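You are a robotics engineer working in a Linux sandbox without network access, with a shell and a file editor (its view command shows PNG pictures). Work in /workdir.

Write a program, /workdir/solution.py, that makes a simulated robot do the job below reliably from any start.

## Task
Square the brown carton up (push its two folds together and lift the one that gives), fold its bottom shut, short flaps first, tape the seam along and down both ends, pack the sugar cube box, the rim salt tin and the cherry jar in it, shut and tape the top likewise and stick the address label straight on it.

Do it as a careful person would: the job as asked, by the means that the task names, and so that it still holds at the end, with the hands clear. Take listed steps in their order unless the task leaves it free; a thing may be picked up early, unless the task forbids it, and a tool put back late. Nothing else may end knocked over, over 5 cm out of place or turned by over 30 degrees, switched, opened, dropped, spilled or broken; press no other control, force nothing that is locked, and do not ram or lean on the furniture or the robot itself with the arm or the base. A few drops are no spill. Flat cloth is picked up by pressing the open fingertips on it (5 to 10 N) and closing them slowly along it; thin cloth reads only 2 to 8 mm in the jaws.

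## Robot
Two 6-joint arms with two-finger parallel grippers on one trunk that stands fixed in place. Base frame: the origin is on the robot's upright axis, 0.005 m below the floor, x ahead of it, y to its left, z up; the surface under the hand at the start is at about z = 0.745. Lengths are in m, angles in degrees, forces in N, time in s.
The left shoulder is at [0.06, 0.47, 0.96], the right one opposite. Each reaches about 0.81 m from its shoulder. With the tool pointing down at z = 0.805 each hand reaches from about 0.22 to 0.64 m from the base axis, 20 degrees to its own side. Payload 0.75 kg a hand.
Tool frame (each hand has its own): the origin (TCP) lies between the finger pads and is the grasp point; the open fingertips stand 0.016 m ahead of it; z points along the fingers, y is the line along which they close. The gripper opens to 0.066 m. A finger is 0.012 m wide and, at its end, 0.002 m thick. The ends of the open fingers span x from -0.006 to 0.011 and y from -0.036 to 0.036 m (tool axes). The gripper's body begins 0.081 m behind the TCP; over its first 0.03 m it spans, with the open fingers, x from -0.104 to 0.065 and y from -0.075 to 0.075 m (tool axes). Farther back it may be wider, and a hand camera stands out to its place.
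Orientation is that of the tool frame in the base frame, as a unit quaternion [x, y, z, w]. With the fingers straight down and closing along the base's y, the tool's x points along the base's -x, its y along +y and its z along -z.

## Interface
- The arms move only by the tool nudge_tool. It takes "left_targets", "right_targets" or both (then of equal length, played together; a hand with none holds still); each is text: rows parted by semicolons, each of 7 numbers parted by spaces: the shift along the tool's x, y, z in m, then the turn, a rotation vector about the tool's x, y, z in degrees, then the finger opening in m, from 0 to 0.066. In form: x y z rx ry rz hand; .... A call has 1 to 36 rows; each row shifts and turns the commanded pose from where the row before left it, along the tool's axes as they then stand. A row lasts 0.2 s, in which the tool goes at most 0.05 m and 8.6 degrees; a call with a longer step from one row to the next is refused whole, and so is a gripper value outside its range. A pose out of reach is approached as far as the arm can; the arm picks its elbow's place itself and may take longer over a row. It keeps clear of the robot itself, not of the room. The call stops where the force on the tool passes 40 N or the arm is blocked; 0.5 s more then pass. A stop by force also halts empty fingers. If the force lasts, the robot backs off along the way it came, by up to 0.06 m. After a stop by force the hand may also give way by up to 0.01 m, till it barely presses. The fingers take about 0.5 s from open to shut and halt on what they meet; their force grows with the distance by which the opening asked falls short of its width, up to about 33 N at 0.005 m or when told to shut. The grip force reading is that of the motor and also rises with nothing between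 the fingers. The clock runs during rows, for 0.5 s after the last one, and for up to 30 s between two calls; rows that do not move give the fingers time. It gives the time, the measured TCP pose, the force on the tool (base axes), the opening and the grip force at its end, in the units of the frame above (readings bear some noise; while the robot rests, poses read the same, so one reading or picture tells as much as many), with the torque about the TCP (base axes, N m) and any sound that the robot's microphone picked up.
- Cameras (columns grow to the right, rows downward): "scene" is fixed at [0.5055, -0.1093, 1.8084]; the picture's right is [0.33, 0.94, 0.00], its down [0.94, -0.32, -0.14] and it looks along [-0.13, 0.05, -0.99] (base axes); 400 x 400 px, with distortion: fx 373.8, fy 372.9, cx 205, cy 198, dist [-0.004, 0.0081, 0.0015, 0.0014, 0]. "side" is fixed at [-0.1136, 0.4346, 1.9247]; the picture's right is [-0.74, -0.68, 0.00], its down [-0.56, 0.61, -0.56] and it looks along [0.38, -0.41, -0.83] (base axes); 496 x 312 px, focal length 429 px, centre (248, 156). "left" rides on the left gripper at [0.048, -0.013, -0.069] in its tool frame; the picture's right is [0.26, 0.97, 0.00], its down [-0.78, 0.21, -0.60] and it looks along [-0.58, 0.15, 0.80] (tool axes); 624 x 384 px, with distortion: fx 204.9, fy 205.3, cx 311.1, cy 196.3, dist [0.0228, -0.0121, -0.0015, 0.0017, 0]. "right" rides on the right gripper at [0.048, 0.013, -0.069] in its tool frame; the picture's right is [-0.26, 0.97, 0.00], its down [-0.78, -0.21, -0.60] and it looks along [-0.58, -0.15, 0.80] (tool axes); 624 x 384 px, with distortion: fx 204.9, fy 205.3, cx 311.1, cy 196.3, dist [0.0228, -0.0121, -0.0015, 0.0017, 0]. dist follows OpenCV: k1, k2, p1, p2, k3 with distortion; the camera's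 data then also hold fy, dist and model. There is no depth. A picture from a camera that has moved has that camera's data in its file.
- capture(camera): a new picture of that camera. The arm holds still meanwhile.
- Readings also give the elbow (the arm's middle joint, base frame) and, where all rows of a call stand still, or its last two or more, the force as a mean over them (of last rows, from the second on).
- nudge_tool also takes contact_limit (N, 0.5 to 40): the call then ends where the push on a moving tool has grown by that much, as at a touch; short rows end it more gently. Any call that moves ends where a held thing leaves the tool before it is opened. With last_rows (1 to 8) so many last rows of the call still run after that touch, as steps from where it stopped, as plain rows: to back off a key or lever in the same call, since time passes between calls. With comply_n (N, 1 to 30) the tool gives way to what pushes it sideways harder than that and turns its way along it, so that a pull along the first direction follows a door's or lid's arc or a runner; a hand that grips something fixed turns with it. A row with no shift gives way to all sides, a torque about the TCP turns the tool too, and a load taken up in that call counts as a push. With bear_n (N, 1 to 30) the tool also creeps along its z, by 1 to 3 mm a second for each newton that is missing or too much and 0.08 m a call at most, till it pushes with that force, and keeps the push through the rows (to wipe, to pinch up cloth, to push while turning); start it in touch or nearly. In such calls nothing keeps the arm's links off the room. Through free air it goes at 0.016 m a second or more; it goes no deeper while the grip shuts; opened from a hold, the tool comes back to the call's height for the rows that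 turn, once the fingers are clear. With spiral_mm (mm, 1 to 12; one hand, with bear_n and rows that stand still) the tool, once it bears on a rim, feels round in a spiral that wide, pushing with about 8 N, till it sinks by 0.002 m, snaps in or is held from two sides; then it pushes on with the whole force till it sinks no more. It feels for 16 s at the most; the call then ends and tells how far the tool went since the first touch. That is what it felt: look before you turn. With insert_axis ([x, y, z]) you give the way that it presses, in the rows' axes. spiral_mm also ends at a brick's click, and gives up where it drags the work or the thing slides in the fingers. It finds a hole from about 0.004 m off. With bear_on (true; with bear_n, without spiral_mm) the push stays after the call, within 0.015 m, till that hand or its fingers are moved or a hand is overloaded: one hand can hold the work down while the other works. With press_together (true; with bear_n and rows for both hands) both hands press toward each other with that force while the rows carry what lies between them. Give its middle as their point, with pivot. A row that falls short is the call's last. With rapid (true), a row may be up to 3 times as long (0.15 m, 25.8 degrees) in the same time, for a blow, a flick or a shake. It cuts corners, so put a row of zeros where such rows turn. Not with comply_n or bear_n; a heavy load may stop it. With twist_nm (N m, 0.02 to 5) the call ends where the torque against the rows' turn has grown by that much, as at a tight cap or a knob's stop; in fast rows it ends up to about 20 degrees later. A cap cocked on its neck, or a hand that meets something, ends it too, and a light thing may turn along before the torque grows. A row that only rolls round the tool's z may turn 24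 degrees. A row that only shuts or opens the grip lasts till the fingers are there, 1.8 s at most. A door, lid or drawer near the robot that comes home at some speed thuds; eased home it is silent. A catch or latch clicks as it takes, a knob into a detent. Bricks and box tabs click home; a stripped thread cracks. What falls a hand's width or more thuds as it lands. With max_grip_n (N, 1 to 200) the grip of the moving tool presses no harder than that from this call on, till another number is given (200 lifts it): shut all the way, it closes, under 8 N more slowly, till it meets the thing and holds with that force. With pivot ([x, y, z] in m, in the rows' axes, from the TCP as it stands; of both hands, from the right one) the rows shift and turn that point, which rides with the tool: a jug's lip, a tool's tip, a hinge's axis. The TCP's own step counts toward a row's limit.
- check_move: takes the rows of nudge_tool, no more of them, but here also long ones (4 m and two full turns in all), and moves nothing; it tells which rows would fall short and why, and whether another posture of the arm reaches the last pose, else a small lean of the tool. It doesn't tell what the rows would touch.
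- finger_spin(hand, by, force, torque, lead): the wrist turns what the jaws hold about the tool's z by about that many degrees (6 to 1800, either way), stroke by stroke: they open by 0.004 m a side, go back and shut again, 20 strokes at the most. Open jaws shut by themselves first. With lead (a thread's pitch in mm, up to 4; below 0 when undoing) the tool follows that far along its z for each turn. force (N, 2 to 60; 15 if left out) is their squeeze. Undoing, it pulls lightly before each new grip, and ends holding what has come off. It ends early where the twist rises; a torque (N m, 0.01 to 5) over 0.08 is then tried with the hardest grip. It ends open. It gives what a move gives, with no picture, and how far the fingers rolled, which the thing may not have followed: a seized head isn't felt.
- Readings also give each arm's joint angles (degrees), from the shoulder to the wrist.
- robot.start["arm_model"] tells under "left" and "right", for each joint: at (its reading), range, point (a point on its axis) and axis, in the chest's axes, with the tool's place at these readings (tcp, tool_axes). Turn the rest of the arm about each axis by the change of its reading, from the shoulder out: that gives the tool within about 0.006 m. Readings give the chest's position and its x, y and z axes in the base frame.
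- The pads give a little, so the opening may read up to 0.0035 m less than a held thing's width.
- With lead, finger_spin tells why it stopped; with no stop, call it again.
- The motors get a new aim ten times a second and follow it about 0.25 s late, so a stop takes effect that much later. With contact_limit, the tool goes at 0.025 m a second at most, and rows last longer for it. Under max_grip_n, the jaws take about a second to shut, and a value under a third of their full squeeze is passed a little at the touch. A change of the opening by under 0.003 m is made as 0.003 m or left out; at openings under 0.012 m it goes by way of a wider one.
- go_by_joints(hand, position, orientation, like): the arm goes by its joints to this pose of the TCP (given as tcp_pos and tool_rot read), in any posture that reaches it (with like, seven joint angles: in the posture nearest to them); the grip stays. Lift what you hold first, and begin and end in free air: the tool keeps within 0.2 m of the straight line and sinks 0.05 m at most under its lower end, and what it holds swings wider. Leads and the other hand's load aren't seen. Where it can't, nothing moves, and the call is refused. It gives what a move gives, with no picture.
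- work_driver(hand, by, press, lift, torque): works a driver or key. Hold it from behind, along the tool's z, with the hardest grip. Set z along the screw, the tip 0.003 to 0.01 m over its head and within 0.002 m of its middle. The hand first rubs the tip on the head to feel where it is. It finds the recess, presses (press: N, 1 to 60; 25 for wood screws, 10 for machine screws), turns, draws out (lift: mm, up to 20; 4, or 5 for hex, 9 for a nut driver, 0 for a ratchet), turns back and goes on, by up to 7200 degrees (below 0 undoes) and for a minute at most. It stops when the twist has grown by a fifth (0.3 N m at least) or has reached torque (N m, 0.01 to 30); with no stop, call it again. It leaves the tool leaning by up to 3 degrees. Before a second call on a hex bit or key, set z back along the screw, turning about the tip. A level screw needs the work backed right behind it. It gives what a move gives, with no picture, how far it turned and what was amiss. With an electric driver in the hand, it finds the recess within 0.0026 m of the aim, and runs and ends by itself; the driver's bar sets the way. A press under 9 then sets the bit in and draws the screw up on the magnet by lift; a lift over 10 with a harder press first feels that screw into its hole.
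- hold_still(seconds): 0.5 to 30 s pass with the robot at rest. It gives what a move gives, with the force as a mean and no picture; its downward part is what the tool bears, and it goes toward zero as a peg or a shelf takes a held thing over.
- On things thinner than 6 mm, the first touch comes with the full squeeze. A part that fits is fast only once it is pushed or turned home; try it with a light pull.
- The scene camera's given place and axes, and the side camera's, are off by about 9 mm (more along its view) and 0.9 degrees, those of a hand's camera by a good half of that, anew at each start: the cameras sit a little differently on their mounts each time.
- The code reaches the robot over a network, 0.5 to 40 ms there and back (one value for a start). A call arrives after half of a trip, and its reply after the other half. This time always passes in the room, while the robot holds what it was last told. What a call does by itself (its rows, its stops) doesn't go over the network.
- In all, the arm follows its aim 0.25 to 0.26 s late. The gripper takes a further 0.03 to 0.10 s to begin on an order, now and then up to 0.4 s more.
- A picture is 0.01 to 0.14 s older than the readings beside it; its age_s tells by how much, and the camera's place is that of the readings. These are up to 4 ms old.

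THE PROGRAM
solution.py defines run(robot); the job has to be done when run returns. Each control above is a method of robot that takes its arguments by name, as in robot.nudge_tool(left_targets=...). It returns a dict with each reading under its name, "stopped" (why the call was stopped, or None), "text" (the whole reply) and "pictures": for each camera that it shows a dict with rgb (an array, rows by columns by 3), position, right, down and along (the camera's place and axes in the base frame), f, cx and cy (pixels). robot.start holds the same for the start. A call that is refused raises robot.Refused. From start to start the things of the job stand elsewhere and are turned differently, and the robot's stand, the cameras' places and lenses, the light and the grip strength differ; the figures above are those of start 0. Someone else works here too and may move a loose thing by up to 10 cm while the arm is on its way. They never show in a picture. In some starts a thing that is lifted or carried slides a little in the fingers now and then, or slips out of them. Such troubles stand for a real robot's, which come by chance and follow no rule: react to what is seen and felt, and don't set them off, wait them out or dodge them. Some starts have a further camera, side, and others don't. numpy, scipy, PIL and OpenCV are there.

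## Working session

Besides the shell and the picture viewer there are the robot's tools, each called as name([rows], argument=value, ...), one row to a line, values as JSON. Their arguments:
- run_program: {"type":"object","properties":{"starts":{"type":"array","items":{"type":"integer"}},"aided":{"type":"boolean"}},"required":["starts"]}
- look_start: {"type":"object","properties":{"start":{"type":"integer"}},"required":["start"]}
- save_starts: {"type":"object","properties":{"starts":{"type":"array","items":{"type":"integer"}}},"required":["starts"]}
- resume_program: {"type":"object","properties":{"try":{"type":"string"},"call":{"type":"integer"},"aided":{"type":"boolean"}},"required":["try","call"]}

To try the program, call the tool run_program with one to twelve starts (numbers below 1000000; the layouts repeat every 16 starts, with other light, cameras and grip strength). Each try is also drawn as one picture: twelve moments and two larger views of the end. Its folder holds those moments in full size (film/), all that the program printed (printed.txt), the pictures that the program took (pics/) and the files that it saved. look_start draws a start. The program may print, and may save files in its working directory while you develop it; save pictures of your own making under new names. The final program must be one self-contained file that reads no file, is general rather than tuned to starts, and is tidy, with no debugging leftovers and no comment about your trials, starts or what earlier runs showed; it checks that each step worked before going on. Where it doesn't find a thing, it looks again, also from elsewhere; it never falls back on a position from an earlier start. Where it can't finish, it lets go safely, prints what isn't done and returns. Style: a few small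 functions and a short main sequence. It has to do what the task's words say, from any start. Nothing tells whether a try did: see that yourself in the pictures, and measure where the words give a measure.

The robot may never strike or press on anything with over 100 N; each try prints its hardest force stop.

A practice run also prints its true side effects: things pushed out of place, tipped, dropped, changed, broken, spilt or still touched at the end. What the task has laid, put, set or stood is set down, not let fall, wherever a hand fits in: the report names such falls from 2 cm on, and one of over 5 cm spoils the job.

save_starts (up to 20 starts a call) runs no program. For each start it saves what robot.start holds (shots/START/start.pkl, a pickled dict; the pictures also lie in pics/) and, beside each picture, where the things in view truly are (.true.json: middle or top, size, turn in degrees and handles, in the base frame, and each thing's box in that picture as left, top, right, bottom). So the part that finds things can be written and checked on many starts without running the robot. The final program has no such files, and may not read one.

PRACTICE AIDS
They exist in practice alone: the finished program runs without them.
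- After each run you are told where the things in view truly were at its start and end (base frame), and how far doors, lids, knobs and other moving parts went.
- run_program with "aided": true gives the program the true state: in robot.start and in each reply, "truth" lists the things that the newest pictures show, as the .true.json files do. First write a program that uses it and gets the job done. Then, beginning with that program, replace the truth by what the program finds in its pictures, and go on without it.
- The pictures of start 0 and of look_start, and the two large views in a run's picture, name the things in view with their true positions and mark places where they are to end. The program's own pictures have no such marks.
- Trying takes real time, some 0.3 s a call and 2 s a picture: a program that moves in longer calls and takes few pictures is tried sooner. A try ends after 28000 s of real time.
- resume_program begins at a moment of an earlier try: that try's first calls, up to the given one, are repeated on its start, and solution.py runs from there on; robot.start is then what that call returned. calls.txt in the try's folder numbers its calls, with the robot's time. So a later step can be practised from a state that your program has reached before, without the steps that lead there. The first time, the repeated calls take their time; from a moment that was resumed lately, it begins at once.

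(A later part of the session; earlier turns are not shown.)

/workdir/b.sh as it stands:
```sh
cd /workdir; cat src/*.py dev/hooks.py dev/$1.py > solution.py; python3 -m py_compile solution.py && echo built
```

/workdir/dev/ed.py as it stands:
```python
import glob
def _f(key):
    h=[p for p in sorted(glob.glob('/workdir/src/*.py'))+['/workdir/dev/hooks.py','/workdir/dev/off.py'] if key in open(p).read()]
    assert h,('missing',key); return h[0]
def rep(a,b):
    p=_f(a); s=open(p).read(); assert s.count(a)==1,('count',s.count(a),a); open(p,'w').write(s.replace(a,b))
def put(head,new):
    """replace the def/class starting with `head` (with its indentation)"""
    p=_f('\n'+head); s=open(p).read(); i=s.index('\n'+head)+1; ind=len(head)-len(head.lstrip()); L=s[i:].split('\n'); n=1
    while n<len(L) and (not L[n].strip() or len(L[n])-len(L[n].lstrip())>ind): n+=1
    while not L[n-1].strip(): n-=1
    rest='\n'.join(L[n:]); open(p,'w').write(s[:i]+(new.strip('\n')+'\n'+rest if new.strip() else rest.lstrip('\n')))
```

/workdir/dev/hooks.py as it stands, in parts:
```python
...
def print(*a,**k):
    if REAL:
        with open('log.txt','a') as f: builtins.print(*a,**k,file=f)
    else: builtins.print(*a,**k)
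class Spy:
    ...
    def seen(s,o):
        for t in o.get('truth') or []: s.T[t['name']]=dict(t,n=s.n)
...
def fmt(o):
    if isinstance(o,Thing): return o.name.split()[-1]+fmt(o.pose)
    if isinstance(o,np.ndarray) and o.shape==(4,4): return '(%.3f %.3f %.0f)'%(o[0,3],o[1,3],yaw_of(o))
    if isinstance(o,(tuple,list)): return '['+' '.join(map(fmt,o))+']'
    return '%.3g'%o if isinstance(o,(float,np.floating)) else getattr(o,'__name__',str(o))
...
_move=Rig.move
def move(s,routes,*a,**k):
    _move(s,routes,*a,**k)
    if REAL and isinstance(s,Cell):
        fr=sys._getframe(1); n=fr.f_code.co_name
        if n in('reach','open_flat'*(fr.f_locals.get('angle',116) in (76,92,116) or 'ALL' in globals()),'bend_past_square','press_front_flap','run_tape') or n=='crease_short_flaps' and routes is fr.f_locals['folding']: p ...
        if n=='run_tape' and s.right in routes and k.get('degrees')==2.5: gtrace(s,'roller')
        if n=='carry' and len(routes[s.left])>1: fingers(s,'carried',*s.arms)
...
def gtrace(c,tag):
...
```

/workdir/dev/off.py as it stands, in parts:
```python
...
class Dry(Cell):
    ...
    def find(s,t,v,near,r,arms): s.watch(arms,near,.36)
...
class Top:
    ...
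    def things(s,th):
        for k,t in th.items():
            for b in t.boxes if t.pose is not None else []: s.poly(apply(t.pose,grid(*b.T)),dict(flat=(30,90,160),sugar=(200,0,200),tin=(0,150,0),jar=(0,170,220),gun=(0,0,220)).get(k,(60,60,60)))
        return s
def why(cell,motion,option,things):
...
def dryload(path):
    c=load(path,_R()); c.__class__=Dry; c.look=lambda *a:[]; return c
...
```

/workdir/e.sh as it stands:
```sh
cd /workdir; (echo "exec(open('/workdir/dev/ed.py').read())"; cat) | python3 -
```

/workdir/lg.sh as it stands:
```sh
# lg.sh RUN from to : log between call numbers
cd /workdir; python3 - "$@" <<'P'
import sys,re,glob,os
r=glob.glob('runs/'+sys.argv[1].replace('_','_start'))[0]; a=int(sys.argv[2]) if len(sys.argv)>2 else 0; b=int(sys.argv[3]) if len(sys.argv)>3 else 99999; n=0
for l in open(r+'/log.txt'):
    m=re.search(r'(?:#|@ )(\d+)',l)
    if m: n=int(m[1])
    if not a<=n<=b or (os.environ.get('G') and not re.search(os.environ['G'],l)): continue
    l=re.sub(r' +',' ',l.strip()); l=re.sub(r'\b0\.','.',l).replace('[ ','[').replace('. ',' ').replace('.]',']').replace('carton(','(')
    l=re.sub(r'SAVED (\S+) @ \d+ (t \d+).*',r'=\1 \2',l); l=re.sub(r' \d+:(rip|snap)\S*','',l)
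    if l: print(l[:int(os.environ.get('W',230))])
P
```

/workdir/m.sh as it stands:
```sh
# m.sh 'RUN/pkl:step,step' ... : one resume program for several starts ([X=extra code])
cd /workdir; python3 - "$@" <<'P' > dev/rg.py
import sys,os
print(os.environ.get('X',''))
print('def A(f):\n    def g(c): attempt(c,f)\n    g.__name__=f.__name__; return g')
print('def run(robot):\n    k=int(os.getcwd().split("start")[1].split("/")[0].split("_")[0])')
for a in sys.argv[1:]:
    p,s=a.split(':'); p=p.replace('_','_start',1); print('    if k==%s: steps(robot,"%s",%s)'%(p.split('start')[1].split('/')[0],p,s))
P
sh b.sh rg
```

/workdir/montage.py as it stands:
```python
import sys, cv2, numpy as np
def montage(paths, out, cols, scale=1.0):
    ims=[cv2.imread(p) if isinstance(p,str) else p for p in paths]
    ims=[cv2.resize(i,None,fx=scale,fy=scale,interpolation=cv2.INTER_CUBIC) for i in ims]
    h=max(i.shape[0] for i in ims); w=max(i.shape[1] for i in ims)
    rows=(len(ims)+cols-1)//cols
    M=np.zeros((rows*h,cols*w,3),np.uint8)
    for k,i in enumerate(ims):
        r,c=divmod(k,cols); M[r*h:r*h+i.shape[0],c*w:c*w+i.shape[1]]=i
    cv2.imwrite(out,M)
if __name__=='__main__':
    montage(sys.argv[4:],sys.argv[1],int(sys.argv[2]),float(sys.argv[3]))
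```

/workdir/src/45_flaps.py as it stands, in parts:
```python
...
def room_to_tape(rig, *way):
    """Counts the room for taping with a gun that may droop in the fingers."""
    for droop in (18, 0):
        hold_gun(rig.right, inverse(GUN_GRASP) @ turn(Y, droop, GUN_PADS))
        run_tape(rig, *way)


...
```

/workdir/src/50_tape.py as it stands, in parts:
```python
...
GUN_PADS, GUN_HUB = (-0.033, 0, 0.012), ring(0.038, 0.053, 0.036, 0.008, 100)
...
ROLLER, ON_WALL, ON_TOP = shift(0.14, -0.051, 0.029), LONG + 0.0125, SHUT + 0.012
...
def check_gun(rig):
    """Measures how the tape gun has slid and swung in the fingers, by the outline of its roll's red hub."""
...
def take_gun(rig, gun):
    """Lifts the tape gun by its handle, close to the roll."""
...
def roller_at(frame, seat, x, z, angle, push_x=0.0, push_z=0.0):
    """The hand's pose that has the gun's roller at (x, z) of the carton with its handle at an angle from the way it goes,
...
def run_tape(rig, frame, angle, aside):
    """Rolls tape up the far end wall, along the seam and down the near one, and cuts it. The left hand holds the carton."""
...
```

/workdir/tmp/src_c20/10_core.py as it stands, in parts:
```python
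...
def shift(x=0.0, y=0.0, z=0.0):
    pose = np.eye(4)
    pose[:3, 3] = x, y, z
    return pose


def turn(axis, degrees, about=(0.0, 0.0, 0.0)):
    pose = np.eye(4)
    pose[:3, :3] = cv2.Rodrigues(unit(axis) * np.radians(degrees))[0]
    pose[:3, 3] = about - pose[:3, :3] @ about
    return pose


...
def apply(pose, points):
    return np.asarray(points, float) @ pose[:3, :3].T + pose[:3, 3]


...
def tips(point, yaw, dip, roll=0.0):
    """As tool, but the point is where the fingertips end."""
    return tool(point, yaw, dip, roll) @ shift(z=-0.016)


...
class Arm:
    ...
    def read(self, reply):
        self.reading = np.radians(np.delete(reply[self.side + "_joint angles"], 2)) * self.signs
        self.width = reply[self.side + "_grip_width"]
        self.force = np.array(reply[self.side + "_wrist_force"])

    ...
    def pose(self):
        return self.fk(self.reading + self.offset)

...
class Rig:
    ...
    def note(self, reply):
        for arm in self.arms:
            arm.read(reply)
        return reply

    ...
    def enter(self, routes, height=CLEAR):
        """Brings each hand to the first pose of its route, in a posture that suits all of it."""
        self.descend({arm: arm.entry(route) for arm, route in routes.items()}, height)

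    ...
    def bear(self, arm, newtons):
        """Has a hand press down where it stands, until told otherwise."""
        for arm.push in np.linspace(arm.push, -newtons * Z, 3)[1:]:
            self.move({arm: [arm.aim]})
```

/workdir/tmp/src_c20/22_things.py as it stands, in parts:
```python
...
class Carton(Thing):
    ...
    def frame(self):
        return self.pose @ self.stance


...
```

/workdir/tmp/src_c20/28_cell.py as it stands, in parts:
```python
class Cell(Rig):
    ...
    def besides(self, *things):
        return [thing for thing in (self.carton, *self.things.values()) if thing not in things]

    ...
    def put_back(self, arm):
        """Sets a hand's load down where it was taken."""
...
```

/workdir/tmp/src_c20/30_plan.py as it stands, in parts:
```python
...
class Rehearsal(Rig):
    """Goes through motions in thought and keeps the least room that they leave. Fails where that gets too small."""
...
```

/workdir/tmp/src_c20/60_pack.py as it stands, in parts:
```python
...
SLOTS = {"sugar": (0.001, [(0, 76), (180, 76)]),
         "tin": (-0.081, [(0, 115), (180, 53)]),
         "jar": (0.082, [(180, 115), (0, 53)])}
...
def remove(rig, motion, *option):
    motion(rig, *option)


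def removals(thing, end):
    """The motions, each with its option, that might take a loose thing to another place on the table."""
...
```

resume_program(try="152_start310", call=870, aided=true)

```text
start 310: the program ran to its end; ended at 1711 s after 111 calls; force stops 0; side effects: gift carton front top is still touched; gift gun is still touched; picture: runs/153_start310/film.png
truly, at the start (base frame, m): brown carton middle [0.332, -0.089, 0.751], turned -99.0 degrees; sugar cube box middle [0.272, 0.153, 0.767], turned -134.0 degrees; brown carton inside top [0.283, -0.082, 0.838], turned -99.0 degrees; rim salt tin middle [0.368, 0.335, 0.767], turned 2.0 degrees; cherry jar middle [0.362, 0.087, 0.78], turned 25.0 degrees; address label middle [0.496, 0.127, 0.825], turned -114.0 degrees; brown carton left bottom flap middle [0.244, -0.04, 0.758], turned to 0.0 degrees (shut 90.0, open 0.0); brown carton front bottom flap middle [0.235, -0.074, 0.751], turned to 0.0 degrees (shut 90.0, open 0.0); brown carton left wall middle [0.338, -0.055, 0.758], turned to 2.0 degrees (shut 90.0, open 0.0); brown carton back bottom flap middle [0.209, -0.242, 0.761], turned to 0.0 degrees (shut 90.0, open 0.0); brown carton back wall middle [0.306, -0.257, 0.761], turned to 178.0 degrees (shut 90.0, open 0.0); brown carton left top flap middle [0.431, -0.069, 0.758], turned to 0.0 degrees (shut 90.0, open 0.0); brown carton front top flap middle [0.43, -0.104, 0.751], turned to 0.0 degrees (shut 90.0, open 0.0); label feeder middle [0.519, 0.116, 0.787], turned -114.0 degrees; brown carton right wall middle [0.301, -0.292, 0.754], turned to 2.0 degrees (shut 90.0, open 0.0); brown carton back top flap middle [0.404, -0.272, 0.761], turned to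 0.0 degrees (shut 90.0, open 0.0)
truly, at the end (base frame, m): brown carton middle [0.466, -0.186, 0.807], turned -60.0 degrees; sugar cube box middle [0.392, -0.227, 0.774], turned 119.0 degrees; brown carton inside top [0.391, -0.23, 0.757], turned -60.0 degrees; rim salt tin middle [0.349, -0.157, 0.774], turned -59.0 degrees; cherry jar middle [0.432, -0.296, 0.787], turned -66.0 degrees; address label middle [0.496, 0.127, 0.825], turned -114.0 degrees; brown carton front top flap middle [0.429, -0.208, 0.863], turned to 90.3 degrees (shut 90.0, open 0.0); brown carton left top flap middle [0.349, -0.16, 0.859], turned to 90.0 degrees (shut 90.0, open 0.0); red tape gun middle [0.244, -0.004, 0.913], turned -69.0 degrees; brown carton left wall middle [0.328, -0.122, 0.807], turned to 91.9 degrees (shut 90.0, open 0.0); brown carton back top flap middle [0.351, -0.247, 0.863], turned to 90.2 degrees (shut 90.0, open 0.0); brown carton front bottom flap middle [0.429, -0.208, 0.751], turned to 90.0 degrees (shut 90.0, open 0.0); brown carton left bottom flap middle [0.349, -0.16, 0.755], turned to 89.7 degrees (shut 90.0, open 0.0); brown carton right top flap middle [0.431, -0.295, 0.859], turned to 90.0 degrees (shut 90.0, open 0.0); brown carton back bottom flap middle [0.351, -0.247, 0.751], turned to 90.0 degrees (shut 90.0, open 0.0); brown carton back wall middle [0.313, -0.269, 0.807], turned to 88.1 degrees (shut 90.0, open 0.0)
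truly, parts that move: brown carton left bottom flap turns from 90 (shut) to 0 (open) degrees: 0 at the start, 0 to 110.3 on the way, 89.7 at the end; brown carton front bottom flap turns from 90 (shut) to 0 (open) degrees: 0 at the start, 0 to 90.3 on the way, 90 at the end; brown carton left wall turns from 90 (shut) to 0 (open) degrees: 2 at the start, 2 to 135 on the way, 91.9 at the end; brown carton back bottom flap turns from 90 (shut) to 0 (open) degrees: 0 at the start, 0 to 90.3 on the way, 90 at the end; brown carton back wall turns from 90 (shut) to 0 (open) degrees: 178 at the start, 45 to 178 on the way, 88.1 at the end; brown carton left top flap turns from 90 (shut) to 0 (open) degrees: 0 at the start, 0 to 108.1 on the way, 90 at the end; brown carton front top flap turns from 90 (shut) to 0 (open) degrees: 0 at the start, 0 to 90.3 on the way, 90.3 at the end; brown carton right wall turns from 90 (shut) to 0 (open) degrees: 2 at the start, 2 to 135 on the way, 91.9 at the end
```

```bash
cd /workdir && W=200 sh lg.sh 153_310 0 2000 | sed 's/elbow [0-9]*//' | tail -64
```

```text
spot gun .96 (.404 -.592 16) [-6 -] -0
#882 gun hits 48 believed [6 - 26] -13.6 true [8 -4 31] in -.9 out -13.4 w 21.9
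#888 gun hits 45 believed [9 - 25] -13.4 true [3 -2 26] in -1.4 out -13.8 w 21.9
#892 [.16 .12 100] sk 0 rigid [161 -4 115] 100 true [161 -4 120] 101.0 out -1 lag [- -3 -5] w21.9 
#894 [.155 .012 118] sk 0 rigid [155 -1 7] 118 true [155 -2 14] 119.4 out -1 lag [- -1 -5] w21.9 
#896 [.137 .012 118] sk 0 rigid [137 - 8] 118 true [138 - 14] 119.4 out -1 lag [1  -4] w21.9 
#898 [.137 .012 118 -2] sk 0 rigid [133 -1 11] 120 true [134 3 18] 121.1 out -2 lag [5 -1 -4] w21.9 
#900 [.137 .012 118 -4.5] sk 0 rigid [125 -4 17] 123 true [137 6 13] 119.0 out -3 lag [6 -1 -3] w22.7 
#902 [.137 .012 118 -4.5] sk 2 rigid [124 -4 18] 123 true [136 8 14] 119.3 out -2 lag [6 -1 -3] w22.8  RIP
#904 [.137 .012 118 -4.5] sk 4 rigid [124 -4 19] 123 true [136 11 14] 119.3 out -2 lag [7 -1 -2] w23.0 
#906 [.137 .012 118 -4.5] sk 6 rigid [120 -6 18] 123 true [133 1 12] 118.7 out 3 lag [2 - -3] w22.9 
#908 [.137 .012 118 -4.5] sk 0 rigid [120 -4 16] 123 true [135 -7 10] 119.1 out 2 lag [4 -1 -6] w23.0 
#910 [.137 .012 118 -4.5] sk -2 rigid [120 -4 16] 124 true [135 -11 11] 119.3 out 2 lag [4 -1 -6] w23.0 
#912 [.137 .012 118 -4.5] sk -4 rigid [121 -2 16] 123 true [134 -12 11] 119.5 out 1 lag [4 -1 -6] w23.0 
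#914 [.137 .012 118 -4.5] sk -6 rigid [120 -2 16] 123 true [135 -14 10] 119.0 out 0 lag [4 -1 -6] w23.0 
#916 [.137 .028 118] sk 0 rigid [137 - 23] 118 true [143 - 23] 117.2 out -1 lag [1 -1 -5] w22.1 
#918 [.137 .028 118 -4.5] sk 0 rigid [124 -3 32] 123 true [136 6 26] 118.9 out -2 lag [6 -1 -5] w22.8 
#920 [.137 .028 112 -4.5] sk 0 rigid [121 -4 31] 117 true [135 6 25] 113.0 out -3 lag [5 -1 -5] w23.1 
#922 [.137 .028 106 -4.5] sk 0 rigid [119 -5 32] 112 true [135 4 26] 107.1 out -2 lag [5 -1 -3] w23.1 
#924 [.137 .028 124 -4.5] sk 0 rigid [122 -4 34] 129 true [137 - 23] 123.6 out -1 lag [4 -2 -4] w23.1 
#926 [.137 .028 130 -4.5] sk 0 rigid [123 -3 34] 134 true [136  23] 129.3 out -0 lag [3  -4] w23.1 
#928 [.137 .028 130] sk 0 rigid [136  22] 130 true [143 1 18] 128.0 out -1 lag [ -1 -7] w22.4 
#930 [.137 .044 118] sk 0 rigid [138 2 40] 118 true [145 2 37] 116.3 out -1 lag [1 2 -4] w22.2 
#932 [.137 .044 118 -4.5] sk 0 rigid [125 -2 49] 123 true [136 8 42] 119.3 out -3 lag [8  -4] w22.9 
#934 [.137 .044 118 -6] sk 0 rigid [116 -5 52] 125 true [136 - 38] 118.2 out -0 lag [6 -1 -5] w23.5 
#936 [.137 .044 118 -7.5] sk 0 rigid [112 -6 57] 127 true [135 -3 40] 118.3 out 1 lag [7 - -3] w23.9 
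#938 [.137 .044 118 -9] sk 0 rigid [104 -10 61] 129 true [131 -15 41] 119.2 out 5 lag [6 -1 -4] w24.2 
#940 [.137 .0705 110 -3] sk 0 rigid [121 -1 71] 115 true [131 2 66] 111.8 out -1 lag [1 1 -6] w22.3 
#942 [.095 .0705 84 0 -6] sk 0 rigid [112  54] 81 true [136 -5 53] 75.7 out 1 lag [8 - -4] w22.8  RIP,
#944 [.06 .0705 80 0 -6] sk 0 rigid [82 4 64] 76 true [120 -8 68] 66.5 out 2 lag [8 - 5] w25.2 
#947 gun hits 21 believed [-7 - 35] -8.4 true [4 12 29] in 9.7 out -10.2 w 25.2
#955 [-.122 .0705 80 0 -6] sk 0 rigid [-116 3 56] 79 true [-110 -99 53] 78.2 out 31 lag [2 2 -2] w21.6  SNAP
#958 gun hits 29 believed [6 - 48] 21.1 true [-3 1 58] in -.8 out 25.3 w 21.6
=first958 t 1688
#960 [-.122 .0705 78] sk 0 rigid [-121 1 66] 78 true [-126 -22 70] 81.1 out 5 lag [2  -4] w21.7 
#962 [-.13 .0705 45] sk 0 rigid [-129 2 65] 45 true [-138 -25 60] 49.7 out 6 lag [2 1 -5] w22.0 
#964 [-.141 .064 25] sk 0 rigid [-142 3 61] 25 true [-146 -24 53] 29.2 out 6 lag [ 2 -2] w21.9 
#966 [-.142 .04 22] sk 0 rigid [-141 2 34] 23 true [-145 -24 27] 26.5 out 6 lag [2 2 -4] w21.9 
#968 [-.137 .04 22 2] sk 0 rigid [-134 2 33] 22 true [-139 -26 25] 26.7 out 6 lag [-1 1 -5] w21.9 
#970 [-.137 .04 22 4.5] sk 0 rigid [-131 3 34] 22 true [-140 -28 18] 29.1 out 7 lag [-2  -4] w22.6 
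#972 [-.137 .04 18 4.5] sk 0 rigid [-131 3 34] 19 true [-140 -30 18] 25.5 out 7 lag [-2 1 -3] w22.6 
#974 [-.137 .04 14 4.5] sk 0 rigid [-132 4 33] 15 true [-138 -30 16] 21.7 out 7 lag [-2 1 -3] w22.6 
#976 [-.137 .04 10 4.5] sk 0 rigid [-132 4 34] 11 true [-139 -32 15] 18.0 out 8 lag [-3 1 -2] w22.8 
#978 [-.142 .04 10] sk 0 rigid [-141 2 34] 10 true [-148 -34 16] 17.3 out 9 lag [1 2 -4] w22.8 
FAILED the tape gun has slipped in the fingers ['second', 'h', 'check_gun', 'require']
#981 err [-3 2 3] yaw .5 roll -180 tilt .1 th 92 fl 89 ? 90 90 | 90 90 90 90
=fail t 1711
```

```bash
cd /workdir && sh e.sh <<'E'
rep("def run_tape(rig, frame, angle, aside):","def run_tape(rig, frame, angle, aside, near=22):")
rep('''(-0.141, 0.064, 25), (-0.142, 0.04, 22),
            (-ON_WALL, 0.04, 22, 4.5), (-ON_WALL, low, 22, 4.5)]''','''(-0.141, 0.064, near + 3), (-0.142, 0.04, near),
            (-ON_WALL, 0.04, near, 4.5), (-ON_WALL, low, near, 4.5)]''')
E
grep -n "def why" -A22 dev/off.py; grep -n "def dryload" -A8 dev/off.py; cat > tmp/an.py <<'E'
exec(open('dev/off.py').read())
for f in sorted(glob.glob('runs/152_start*/shut*.pkl')):
    c=dryload(f[5:-4]); T=c.besides(c.carton,c.things['gun']); out=[]
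    def room(*w):
        r=Rehearsal(c,T,-1)
        try: room_to_tape(r,c.carton.frame,*w); return r.room*1e3
        except Failed: return -99
    print(f[14:-4],fmt(c.carton.pose),'far',*['%.0f'%max(room(a,s) for s in (0,30)) for a in (118,130,140,150)],'near',*['%.0f'%max(room(118,s,n) for s in (0,30)) for n in (16,10,4)],why(c,room_to_tape,(c.carton.frame,140,15),T),'|',why(c,room_to_tape,(c.carton.frame,118,15,10),T))
E
python3 tmp/an.py
```

```text
78:def why(cell,motion,option,things):
79-    names=['base']+[t.name.split()[-1] for t in things for b in t.boxes]; worst={}
80-    class W(Rehearsal):
81-        def leave(s,room): s.k=getattr(s,'k','joint'); worst[s.k]=min(worst.get(s.k,1),room); s.k='joint'
82-        def avoid(s,*a): s.k='avoid'; super().avoid(*a)
83-        def stand(s,p): s.k='table'; super().stand(p)
84-        def also(s,m,*a): s.k=m.__name__; super().also(m,*a)
85-        def fill(s,points,radii=0.):
86-            out=np.abs(points@s.frames[:,:3,:3].transpose(0,2,1)+s.frames[:,None,:3,3])-s.halves; d=np.linalg.norm(np.maximum(out,0),axis=2)+np.minimum(out.max(2),0)-radii
87-            for n,row in zip(names,d): j=row.argmin(); s.k=n+('/r%d'%(radii[j]*1e3) if np.ndim(radii) else '/box'); s.leave(row[j])
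88-    try: motion(W(cell,things,-1),*option)
89-    except Failed as e: worst[str(e)]=-1
90-    return ' '.join('%s=%d'%(k,v*1e3) for k,v in sorted(worst.items(),key=lambda kv:kv[1]) if v<.011)
91-def choose(cell,motion,options,things,*a):
92-    t=time.time(); options,o2=itertools.tee(options)
93-    try: o=_choose(cell,motion,options,things,*a)
94-    except Failed: o=next(o2); print('NO',motion.__name__,fmt(o),why(cell,motion,o,things)); raise
95-    print('%s %.0fs'%(motion.__name__,time.time()-t),fmt(o).replace('carton',''),why(cell,motion,o,things),end='; '); return o
96-
97-def survey_of(run):
98-    k=int(run.split('start')[1]); c=Cell(_R(k))
99-    if run[:3]=='056':
100-        ds,T=pickle.load(open('/workdir/runs/%s/views.pkl'%run,'rb')); cams={a and a.side:k for a,k in c.cameras.items()}; vs=[]
104:def dryload(path):
105-    c=load(path,_R()); c.__class__=Dry; c.look=lambda *a:[]; return c
106-def upto(k,n,quiet=True):
107-    import io
108-    c=dry(k); fs=[f for _,*g in JOB for f in g]
109-    with contextlib.redirect_stdout(io.StringIO()):
110-        for f in fs[:n]: f(c)
111-    return c
112-_taped=taped
307/shut227 (0.385 -0.183 -44) far 15 15 -0 -16 near 15 15 15 joint=0 | 
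307/shut640 (0.393 -0.197 -53) far 4 4 4 4 near -18 -40 -99 base/r15=3 | base/r15=-40 joint=2
308/shut268 (0.390 -0.178 -44) far 15 10 -6 -24 near 15 15 15 joint=-5 | 
308/shut631 (0.393 -0.197 -52) far 4 4 4 4 near -18 -40 -99 base/r15=3 | base/r15=-40 joint=9
309/shut229 (0.384 -0.183 -44) far 15 12 -2 -17 near 15 15 15 joint=-2 | 
309/shut567 (0.430 -0.171 -46) far 11 4 -21 -99 near -11 -33 -42 joint=-20 base/r15=10 | base/r15=-33
310/shut284 (0.369 -0.187 -45) far 11 -6 -16 -22 near 11 11 11 leaflet/r31=-15 leaflet/r5=-2 leaflet/r2=-1 leaflet/r9=3 leaflet/r18=9 | leaflet/r31=10
310/shut870 (0.390 -0.231 -60) far 8 4 -0 -13 near -14 -99 -99 leaflet/r31=0 base/r15=7 | the right arm does not reach=-1000
311/shut346 (0.380 -0.188 -40) far 15 -1 -28 -99 near 15 15 15 leaflet/r15=-27 joint=-19 leaflet/r31=-9 leaflet/r9=-4 base/r13=10 | base/r13=10
311/shut674 (0.389 -0.199 -55) far 4 -8 -27 -51 near -18 -99 -99 leaflet/r30=-27 leaflet/r31=-24 leaflet/r15=-21 leaflet/r18=-7 leaflet/r5=-2 leaflet/r2=-1 leaflet/r14=1 leaflet/r9=2 base/r15=3 joint=10 | the right arm does not reach=-1000
312/shut261 (0.387 -0.187 -44) far 15 12 -3 -20 near 15 15 15 joint=-3 | 
314/shut266 (0.384 -0.179 -44) far 15 15 1 -14 near 15 15 15 joint=0 | 
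314/shut726 (0.427 -0.173 -45) far 7 2 -99 -99 near -14 -37 -43 the right arm does not reach=-1000 | base/r15=-36
315/shut270 (0.381 -0.178 -45) far 15 15 9 -12 near 15 15 15 joint=9 | 
315/shut684 (0.389 -0.196 -53) far 5 5 -7 -43 near -16 -38 -99 leaflet/r30=-7 leaflet/r15=-2 leaflet/r31=0 base/r15=5 leaflet/r9=8 | base/r15=-38 joint=4
317/shut260 (0.391 -0.185 -46) far 15 15 5 -9 near 15 15 15 joint=4 | 
317/shut888 (0.413 -0.202 -53) far 4 4 4 4 near -18 -40 -99 base/r15=3 | base/r15=-40 joint=7
319/shut287 (0.387 -0.179 -44) far 15 13 -2 -18 near 15 15 15 joint=-2 | 
319/shut672 (0.391 -0.198 -54) far 4 4 4 -3 near -18 -99 -99 base/r15=3 | the right arm does not reach=-1000
320/shut404 (0.387 -0.183 -44) far 15 11 -5 -22 near 15 15 15 joint=-4 | 
321/shut265 (0.385 -0.182 -46) far 15 15 7 -6 near 15 15 15 joint=6 | 
321/shut683 (0.432 -0.172 -47) far 7 7 -15 -99 near -15 -37 -38 joint=-15 base/r15=7 | base/r15=-36
```

```bash
cd /workdir && cat > tmp/fine.py <<'E'
def st(c,*stages,skew=0,step=.005):
    F=c.carton.frame
    for s in stages: _move(c,{c.right:[turn(Z,skew,apply(F,(s[0],0,0)))@roller_at(F,c.right.held,*s)]},step=step,degrees=step*500); gtrace(c,fmt(s)+' sk %d'%skew*bool(skew)+' TAP'*(step>.01))
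def first(c):
    left,right=c.arms; frame=c.carton.frame; angle=118; take_gun(c,c.things['gun']); W=ON_WALL
    route=lambda S:[roller_at(frame,right.held,*s) for s in S]
    c.enter({right:route([(0.16,0.12,100),(W,.012,angle),(.06,ON_TOP,80),(-.122,ON_TOP,80),(-.142,.04,22)])}); check_gun(c); c.bear(left,18)
    _move(c,{right:route([(.155,-.012,118),(W,-.012,118)])})
    st(c,(W,-.012,118,-3),(W,-.012,118,-4.5),(W,-.02,118,-4.5),(.142,-.012,118),(.142,.008,130),(W,.008,130,-3),(W,.008,130,-4.5),(W,.008,130,-6),(.142,.008,130))
    st(c,(.142,.03,138),(W,.03,138,-3),(W,.03,138,-4.5),(W,.03,138,-6),(.142,.03,138),(.147,.05,118))
    st(c,(W,.05,118,-4.5),step=.04); st(c,(.147,.05,118))
    _move(c,{right:route([(.147,.09,100),(.11,.08,84)])}); check_gun(c)
    st(c,*[(.11-.02*i,ON_TOP,80,0,-p) for i,p in enumerate((0,1,2,3))])
    c.bear(left,0); left.grip=0.; beside=frame@tips([-.05,0.066,0.06],-35,32,-30)
    c.move({left: [shift(z=0.025) @ left.aim, shift(z=0.02) @ beside, beside]}); c.bear(left,22)
    st(c,(.03,ON_TOP,80,0,-4),(.01,ON_TOP,80,0,-5),(-0.122, ON_TOP, 80, 0, -5)); check_gun(c)
def second(c):
    W=-ON_WALL; _move(c,{c.right:[roller_at(c.carton.frame,c.right.held,*s) for s in ((-0.122, ON_TOP, 78), (-0.13, ON_TOP, 45), (-0.141, 0.068, 22))]})
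    st(c,(-0.142, 0.054, 15),(W,.054,15,3),(W,.054,15,4.5),(W,.054,15,6),(-.147,.054,15)); check_gun(c)
    st(c,(-.147,.036,22)); st(c,(W,.036,22,4.5),step=.04); st(c,(-.147,.036,22)); check_gun(c)
    st(c,(-.142,.018,22),(W,.018,22,3),(W,.018,22,4.5),(W,.018,22,6),skew=-4)
E
X="$(cat tmp/fine.py)" sh m.sh 152_310/shut870:first,second; cat > tmp/pk.py <<'E'
exec(open('dev/off.py').read())
for p in ('152_start312/fail566','152_start320/fail631'):
    c=dryload(p); print('\n',p,[(fmt(t),t.tipped) for t in c.besides()])
    for n in SLOTS:
        if n in c.things:
            g=c.things[n]; res=[]
            for o in removals(g,shift(-.04)@g.pose):
                r=Rehearsal(c,c.besides(g),-1)
                try: remove(r,*o); res.append((r.room,o))
                except Failed: pass
            res.sort(key=lambda x:-x[0])
            for m in (move_good,drag_good):
                for room,o in [x for x in res if x[1][0] is m][:2]: print(fmt(o),why(c,remove,o,c.besides(g)))
E
python3 tmp/pk.py; sed -n 1,200p src/22_things.py | grep -n "def known_things" -A48
```

```text
built

 152_start312/fail566 [('carton(0.382 -0.257 -82)', 0), ('tin(0.408 0.077 0)', 0), ('feeder(0.480 0.074 14)', 0), ('gun(0.559 -0.639 25)', 0), ('leaflet(0.837 -0.217 11)', 0)]
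[move_good tin(0.408 0.077 0) (0.368 0.077 0) 0 330 62] feeder/r20=-6 feeder/r14=-2 feeder/r9=8
[move_good tin(0.408 0.077 0) (0.368 0.077 -40) 0 330 62] feeder/r20=-6 feeder/r14=-4 feeder/r9=1
[drag_good tin(0.408 0.077 0) (0.368 0.077 0) 0 360 83] feeder/r9=-6
[drag_good tin(0.408 0.077 0) (0.368 0.077 0) 0 390 83] feeder/r9=-8

 152_start320/fail631 [('carton(0.381 -0.257 -83)', 0), ('box(0.560 -0.000 -14)', 0), ('jar(0.438 0.129 -130)', 1), ('feeder(0.488 0.125 -1)', 0), ('gun(0.407 -0.614 9)', 0), ('leaflet(0.761 -0.252 1)', 0)]
[move_good jar(0.438 0.129 -130) (0.398 0.129 -130) 0 180 62] feeder/r9=-23 feeder/r20=-13 feeder/r5=-8 feeder/r14=-3 feeder/r2=-2
[move_good jar(0.438 0.129 -130) (0.398 0.129 -130) 0 180 75] feeder/r9=-24 feeder/r20=-13 feeder/r5=-9 feeder/r14=-7 feeder/r2=-3
[drag_good jar(0.438 0.129 -130) (0.398 0.129 -130) 0 90 90] feeder/box=-11 feeder/r5=-5 feeder/r9=9
[drag_good jar(0.438 0.129 -130) (0.398 0.129 -130) 0 90 83] feeder/box=-11 feeder/r5=-5
113:def known_things():
114-    rows = {0.225: (-0.14, -0.043, 0.055, 0.153), 0.135: (-0.143, -0.045, 0.055), 0.062: (-0.085, 0.103)}
115-    drawings = [(u, v, 0) for v, row in rows.items() for u in row]
116-    board = shift(-0.0965) @ turn(Y, -62) @ turn(Z, -90)
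117-    text, seam = line(-0.027, 0.027, 0.0085, 0.034), line(-0.04, 0.04, -0.011, 0.034)
118-    things = {
119-        "flat": Thing("flat carton", [(*border(-0.142, 0.142, -0.29, 0.12, 0, gap), WARM, 0.25) for gap in (0.045, 0.02)],
120-                      [[(-0.142, -0.29, 0), (0.142, 0.12, 0.013)]], 0.02, range(-48, 49, 8)),
121-        "sugar": Thing("sugar cube box",
122-                       [(text, text + 0.011 * Y, RED, 0.12), (text, text - 0.011 * Y, RED, 0.12),
123-                        (seam + 0.007 * Y, seam, BRIGHT, 0.15), (seam - 0.008 * Y, seam, BRIGHT, 0.15),
124-                        (seam + 0.031 * Y, seam + 0.049 * Y, None, 0.12),
125-                        (*border(-0.045, 0.045, -0.025, 0.025, 0.034, 0.003), None, 0.15)],
126-                       [[(-0.045, -0.025, 0), (0.045, 0.025, 0.034)]], 0.007, range(0, 360, 15)),
127-        "tin": Thing("rim salt tin",
128-                     [(arc(0.027, 0.017, 50), arc(0.045, 0, 80), GREEN, 0.25),
129-                      (arc(0.027, 0.017, 50), arc(0.005, 0.034, 50), GREEN, 0.25),
130-                      (arc(0.0265, 0.026, 65), arc(0.023, 0.034, 70), GREEN, 0.2),
131-                      (arc(0.026, 0.009, 65), arc(0.03, 0.001, 75), GREEN, 0.2),
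132-                      (ring(0.024, 0.034), ring(0.029, 0.034), None, 0.2)],
133-                     [[(-0.027, -0.027, 0), (0.027, 0.027, 0.034)]], 0.008),
134-        "jar": cherry_jar(),
135-        "feeder": Thing("label feeder",
136-                        [(grid([-0.005, 0.02, 0.04], [-0.027, 0.027], [0.075]),
137-                          grid([-0.005, 0.02, 0.04], [-0.049, 0.049], [0.075]), BRIGHT, 0.8),
138-                         (grid([0.04], [-0.027, 0, 0.027], [0.075]), grid([0.071], [-0.045, 0, 0.045], [0.075]),
139-                          BRIGHT, 0.8),
140-                         (*border(-0.057, 0.057, -0.038, 0.038, 0.075, 0.003), BRIGHT, 0.7)],
141-                        [[(-0.033, -0.06, 0), (0.085, 0.06, 0.075)], [(-0.057, -0.038, 0.07), (0, 0.038, 0.075)]], 0.01,
142-                        range(-90, 91, 10)),
143-        "gun": tape_gun(),
144-        "leaflet": Thing("leaflet", [(apply(board, drawings), apply(board @ shift(*off), drawings), WARM, 0.3)
145-                                     for off in ((-0.045, 0.04), (0.045, -0.045), (0.05, 0.03), (-0.05, -0.035))],
146-                         [[(-0.0965 + 0.0235 * i, -0.21, 0), (0.0965, 0.21, 0.0442 * (i + 1))] for i in range(6)], 0.02,
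147-                         range(-40, 41, 8))}
148-    things["flat"].corners, things["flat"].shear = FLAT, 0 * FLAT
149-    return things
```

resume_program(try="152_start310", call=870, aided=true)

```text
start 310: the program ran to its end; ended at 1693 s after 95 calls; force stops 0; side effects: gift carton front top is still touched; gift gun is still touched; picture: runs/154_start310/film.png
truly, at the start (base frame, m): brown carton middle [0.332, -0.089, 0.751], turned -99.0 degrees; sugar cube box middle [0.272, 0.153, 0.767], turned -134.0 degrees; brown carton inside top [0.283, -0.082, 0.838], turned -99.0 degrees; rim salt tin middle [0.368, 0.335, 0.767], turned 2.0 degrees; cherry jar middle [0.362, 0.087, 0.78], turned 25.0 degrees; address label middle [0.496, 0.127, 0.825], turned -114.0 degrees; brown carton left bottom flap middle [0.244, -0.04, 0.758], turned to 0.0 degrees (shut 90.0, open 0.0); brown carton front bottom flap middle [0.235, -0.074, 0.751], turned to 0.0 degrees (shut 90.0, open 0.0); brown carton left wall middle [0.338, -0.055, 0.758], turned to 2.0 degrees (shut 90.0, open 0.0); brown carton back bottom flap middle [0.209, -0.242, 0.761], turned to 0.0 degrees (shut 90.0, open 0.0); brown carton back wall middle [0.306, -0.257, 0.761], turned to 178.0 degrees (shut 90.0, open 0.0); brown carton left top flap middle [0.431, -0.069, 0.758], turned to 0.0 degrees (shut 90.0, open 0.0); brown carton front top flap middle [0.43, -0.104, 0.751], turned to 0.0 degrees (shut 90.0, open 0.0); label feeder middle [0.519, 0.116, 0.787], turned -114.0 degrees; brown carton right wall middle [0.301, -0.292, 0.754], turned to 2.0 degrees (shut 90.0, open 0.0); brown carton back top flap middle [0.404, -0.272, 0.761], turned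 to 0.0 degrees (shut 90.0, open 0.0)
truly, at the end (base frame, m): address label middle [0.496, 0.127, 0.825], turned -114.0 degrees; brown carton front top flap middle [0.429, -0.208, 0.863], turned to 90.3 degrees (shut 90.0, open 0.0); red tape gun middle [0.246, 0.003, 0.941], turned -66.0 degrees; brown carton left top flap middle [0.349, -0.16, 0.859], turned to 90.0 degrees (shut 90.0, open 0.0); brown carton left wall middle [0.328, -0.122, 0.807], turned to 91.9 degrees (shut 90.0, open 0.0); brown carton back top flap middle [0.351, -0.247, 0.863], turned to 90.2 degrees (shut 90.0, open 0.0); brown carton right top flap middle [0.431, -0.295, 0.859], turned to 90.0 degrees (shut 90.0, open 0.0); brown carton back wall middle [0.313, -0.269, 0.807], turned to 88.1 degrees (shut 90.0, open 0.0); brown carton right wall middle [0.451, -0.333, 0.807], turned to 91.9 degrees (shut 90.0, open 0.0); leaflet middle [0.63, -0.213, 0.882], turned -94.0 degrees; label feeder middle [0.519, 0.116, 0.787], turned -114.0 degrees
truly, parts that move: brown carton left bottom flap turns from 90 (shut) to 0 (open) degrees: 0 at the start, 0 to 0 on the way, 0 at the end; brown carton front bottom flap turns from 90 (shut) to 0 (open) degrees: 0 at the start, 0 to 0 on the way, 0 at the end; brown carton left wall turns from 90 (shut) to 0 (open) degrees: 2 at the start, 2 to 91.9 on the way, 91.9 at the end; brown carton back bottom flap turns from 90 (shut) to 0 (open) degrees: 0 at the start, 0 to 0 on the way, 0 at the end; brown carton back wall turns from 90 (shut) to 0 (open) degrees: 178 at the start, 88.1 to 178 on the way, 88.1 at the end; brown carton left top flap turns from 90 (shut) to 0 (open) degrees: 0 at the start, 0 to 90 on the way, 90 at the end; brown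 carton front top flap turns from 90 (shut) to 0 (open) degrees: 0 at the start, 0 to 90.3 on the way, 90.3 at the end; brown carton right wall turns from 90 (shut) to 0 (open) degrees: 2 at the start, 2 to 91.9 on the way, 91.9 at the end
```

```bash
cd /workdir; W=200 sh lg.sh 154_310 0 2000 | sed 's/elbow [0-9]*//' | tail -64
```

```text
spot gun .96 (.404 -.592 16) [-6 -] -0
#882 gun hits 48 believed [6 - 26] -13.5 true [8 -3 30] in -.9 out -13.5 w 21.9
#888 gun hits 48 believed [6 - 26] -13.5 true [-1 -2 25] in -1.0 out -14.5 w 21.9
#893 [.137 -.012 118 -3] rigid [131 -3 -11] 121 true [136 2 -9] 120.1 out -2 lag [6 -1 -3] w22.1 
#895 [.137 -.012 118 -4.5] rigid [125 -4 -6] 123 true [136 5 -10] 119.3 out -3 lag [7 -2 -3] w22.7  RIP
#897 [.137 -.02 118 -4.5] rigid [125 -4 -14] 123 true [136 2 -18] 119.3 out -2 lag [7 -2 -2] w22.7  RIP
#899 [.142 -.012 118] rigid [141 - -16] 118 true [143 -1 -13] 118.4 out -1 lag [- -1 -4] w21.9 
#901 [.142 .008 130] rigid [144  6] 130 true [147 - 8] 130.0 out -1 lag [2 - -2] w21.9 
#903 [.137 .008 130 -3] rigid [132 -2 9] 132 true [136 3 13] 132.4 out -2 lag [6 -2 -3] w22.0 
#905 [.137 .008 130 -4.5] rigid [129 -4 14] 134 true [136 3 11] 131.4 out -2 lag [7 -3 -2] w22.6  SNAP
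#907 [.137 .008 130 -6] rigid [126 -2 17] 135 true [137 5 8] 130.4 out -2 lag [9 -2 -1] w23.1 
#909 [.142 .008 130] rigid [141 -1 3] 130 true [147 -1 1] 128.7 out -1 lag [- -1 -5] w22.3 
#911 [.142 .03 138] rigid [142  27] 138 true [147 1 25] 136.5 out -1 lag [- - -3] w22.2 
#913 [.137 .03 138 -3] rigid [131 -1 30] 140 true [136 2 29] 138.4 out -1 lag [3 - -4] w22.2 
#915 [.137 .03 138 -4.5] rigid [128 -1 33] 141 true [137 4 26] 137.5 out -2 lag [4 -1 -3] w22.7  RIP
#917 [.137 .03 138 -6] rigid [125 -2 37] 142 true [136 6 24] 136.5 out -2 lag [5 -1 -2] w23.4 
#919 [.142 .03 138] rigid [142  25] 138 true [150 -2 17] 134.7 out -0 lag [ -1 -6] w22.7 
#921 [.147 .05 118] rigid [145 - 45] 118 true [152 1 41] 116.6 out -1 lag [-1 - -6] w22.3 
#923 [.137 .05 118 -4.5] TAP rigid [122 -5 54] 123 true [136 3 45] 118.3 out -2 lag [5 -3 -5] w23.1 
#925 [.147 .05 118] rigid [146 -1 45] 118 true [153 - 40] 116.1 out -1 lag [- - -5] w22.3 
#929 gun hits 44 believed [13 - 23] -13.4 true [6 - 25] in -1.1 out -14.1 w 21.9
#931 [.11 .0705 80 0 0] rigid [109 1 68] 80 true [108 - 74] 81.2 out -1 lag [-1  -2] w21.9 
#933 [.09 .0705 80 0 -1] rigid [91  65] 80 true [88 -2 71] 81.5 out -1 lag [1 - -3] w21.9 
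#935 [.07 .0705 80 0 -2] rigid [71 3 66] 80 true [70 -1 70] 80.9 out -1 lag [  -] w21.9 
#937 [.05 .0705 80 0 -3] rigid [56 4 66] 79 true [55  71] 79.7 out -1 lag [2  1] w21.9  SNAP
#944 [.03 .0705 80 0 -4] rigid [36 4 65] 79 true [35 -3 71] 79.8 out 0 lag [2 1 3] w21.9  RIP
#946 [.01 .0705 80 0 -5] rigid [15 7 65] 79 true [15 -2 70] 80.0 out 0 lag [2 2 4] w21.9  RIP
#948 [-.122 .0705 80 0 -5] rigid [-119 8 65] 79 true [-119 -2 70] 80.0 out 0 lag [1 3 4] w21.9  RIP,
#951 gun hits 43 believed [13 - 25] -11.1 true [6  29] in -.6 out -11.8 w 21.9
=first951 t 1679
#954 [-.142 .054 15] rigid [-144 -2 52] 16 true [-146 -5 48] 17.9 out 1 lag [-1 - 1] w21.9 
#956 [-.137 .054 15 3] rigid [-132 2 56] 13 true [-139 -12 44] 17.8 out 3 lag [-4 -1 -2] w22.4  RIP
#958 [-.137 .054 15 4.5] rigid [-130 2 60] 13 true [-141 -21 40] 19.7 out 5 lag [-5 -1 ] w22.9 
#960 [-.137 .054 15 6] rigid [-127 2 63] 12 true [-141 -28 37] 20.9 out 7 lag [-7 -2 1] w23.4 
#962 [-.147 .054 15] rigid [-150 1 52] 16 true [-166 -25 29] 24.7 out 7 lag [-2  1] w23.4 
FAILED the tape gun has slipped in the fingers ['second', 'h', 'check_gun', 'require']
#965 err [-3 2 3] yaw .5 roll -180 tilt .0 th 92 fl ? ? ? ? | 90 90 90 90
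=fail t 1692
```

```bash
cd /workdir && sh e.sh <<'E'
rep("s.n+=1; s.seen(o);","s.n+=1; s.seen(o); s.last=o if 'right_ft_torque' in o else s.__dict__.get('last');")
rep("s.H+=['%d:'%s.n+l[7:11] for","s.H+=['%d:'%s.n+'+'.join(w for w in l[7:].replace(',',' ').split() if w in('rip','snap','thud','click','crack'))[:24] for")
rep("'w%.1f elbow %.0f'%(c.right.width*1e3,np.degrees(c.right.goal[2])),","'w%.1f tz %.2f'%(c.right.width*1e3,c.right.pose[:3,2]@r.last['right_ft_torque']),")
E
cat > tmp/fine.py <<'E'
def st(c,*stages,skew=0,step=.005):
    F=c.carton.frame; r=c.robot
    for s in stages:
        _move(c,{c.right:[turn(Z,skew,apply(F,(s[0],0,0)))@roller_at(F,c.right.held,*s)]},step=step,degrees=step*500); c.note(r.hold_still(seconds=.5))
        print(fmt(s[1:]),'w%.1f tz %.2f'%(c.right.width*1e3,c.right.pose[:3,2]@r.last['right_ft_torque']),*[x.split(':')[1].upper() for x in r.H],end='; '); r.H=[]
    print()
def first(c):
    global GUN_GRASP,GUN_PADS
    left,right=c.arms; frame=c.carton.frame; W=ON_WALL; c.bear(left,18)
    route=lambda S:[roller_at(frame,right.held,*s) for s in S]
    for dz,a,z in ((0,118,-.012),(.006,118,.008),(.012,118,.028),(.006,135,.046)):
        GUN_GRASP=tips([-0.033,-0.019,0.012+dz],0,56,180); GUN_PADS=(-.033,0,.012+dz); print('DZ',dz)
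        try:
            take_gun(c,c.things['gun']); print('grip',c.robot.last['right_gripper_force'])
            c.enter({right:route([(0.16,0.12,100),(W,.012,a),(.06,ON_TOP,80),(-.122,ON_TOP,80),(-.142,.04,22)])})
            _move(c,{right:route([(.155,z,a)])})
            st(c,*[(W,z,a,-p) for p in (0,2,3,3.5,4,4.5)],(W,z+.005,a,-4.5),(W,z,a,-4.5),(W,z+.005,a,-5.5)); gtrace(c,'')
            _move(c,{right:route([(.15,z,a),(.16,.12,100)])})
        except Failed as e: print(e)
        c.put_back(right); c.find(c.things['gun'],[],c.things['gun'].pose[:3,3],.1,[right])
E
X="$(cat tmp/fine.py)" sh m.sh 152_310/shut870:first
```

```text
built
```

resume_program(try="152_start310", call=870, aided=true)

```text
start 310: the program ran to its end; ended at 1953 s after 201 calls; force stops 0; side effects: gift carton back top is still touched; gift carton front top is still touched; picture: runs/155_start310/film.png
truly, at the start (base frame, m): brown carton middle [0.332, -0.089, 0.751], turned -99.0 degrees; sugar cube box middle [0.272, 0.153, 0.767], turned -134.0 degrees; brown carton inside top [0.283, -0.082, 0.838], turned -99.0 degrees; rim salt tin middle [0.368, 0.335, 0.767], turned 2.0 degrees; cherry jar middle [0.362, 0.087, 0.78], turned 25.0 degrees; address label middle [0.496, 0.127, 0.825], turned -114.0 degrees; brown carton left bottom flap middle [0.244, -0.04, 0.758], turned to 0.0 degrees (shut 90.0, open 0.0); brown carton front bottom flap middle [0.235, -0.074, 0.751], turned to 0.0 degrees (shut 90.0, open 0.0); brown carton left wall middle [0.338, -0.055, 0.758], turned to 2.0 degrees (shut 90.0, open 0.0); brown carton back bottom flap middle [0.209, -0.242, 0.761], turned to 0.0 degrees (shut 90.0, open 0.0); brown carton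 back wall middle [0.306, -0.257, 0.761], turned to 178.0 degrees (shut 90.0, open 0.0); brown carton left top flap middle [0.431, -0.069, 0.758], turned to 0.0 degrees (shut 90.0, open 0.0); brown carton front top flap middle [0.43, -0.104, 0.751], turned to 0.0 degrees (shut 90.0, open 0.0); label feeder middle [0.519, 0.116, 0.787], turned -114.0 degrees; brown carton right wall middle [0.301, -0.292, 0.754], turned to 2.0 degrees (shut 90.0, open 0.0); brown carton back top flap middle [0.404, -0.272, 0.761], turned to 0.0 degrees (shut 90.0, open 0.0)
truly, at the end (base frame, m): brown carton middle [0.466, -0.186, 0.807], turned -60.0 degrees; address label middle [0.496, 0.127, 0.825], turned -114.0 degrees; brown carton left top flap middle [0.349, -0.16, 0.859], turned to 90.0 degrees (shut 90.0, open 0.0); brown carton back top flap middle [0.351, -0.247, 0.863], turned to 90.3 degrees (shut 90.0, open 0.0); brown carton left wall middle [0.328, -0.122, 0.807], turned to 91.8 degrees (shut 90.0, open 0.0); brown carton front top flap middle [0.429, -0.208, 0.863], turned to 90.3 degrees (shut 90.0, open 0.0); brown carton back wall middle [0.313, -0.269, 0.807], turned to 88.2 degrees (shut 90.0, open 0.0); brown carton right top flap middle [0.431, -0.295, 0.859], turned to 90.0 degrees (shut 90.0, open 0.0); brown carton right wall middle [0.451, -0.333, 0.807], turned to 91.8 degrees (shut 90.0, open 0.0); leaflet middle [0.63, -0.213, 0.882], turned -94.0 degrees; red tape gun middle [0.435, -0.622, 0.779], turned 12.0 degrees; label feeder middle [0.519, 0.116, 0.787], turned -114.0 degrees
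truly, parts that move: brown carton left bottom flap turns from 90 (shut) to 0 (open) degrees: 0 at the start, 0 to 0 on the way, 0 at the end; brown carton front bottom flap turns from 90 (shut) to 0 (open) degrees: 0 at the start, 0 to 90 on the way, 90 at the end; brown carton left wall turns from 90 (shut) to 0 (open) degrees: 2 at the start, 2 to 91.9 on the way, 91.8 at the end; brown carton back bottom flap turns from 90 (shut) to 0 (open) degrees: 0 at the start, 0 to 0 on the way, 0 at the end; brown carton back wall turns from 90 (shut) to 0 (open) degrees: 178 at the start, 88.1 to 178 on the way, 88.2 at the end; brown carton left top flap turns from 90 (shut) to 0 (open) degrees: 0 at the start, 0 to 90 on the way, 90 at the end; brown carton front top flap turns from 90 (shut) to 0 (open) degrees: 0 at the start, 0 to 90.3 on the way, 90.3 at the end; brown carton right wall turns from 90 (shut) to 0 (open) degrees: 2 at the start, 2 to 91.9 on the way, 91.8 at the end
```

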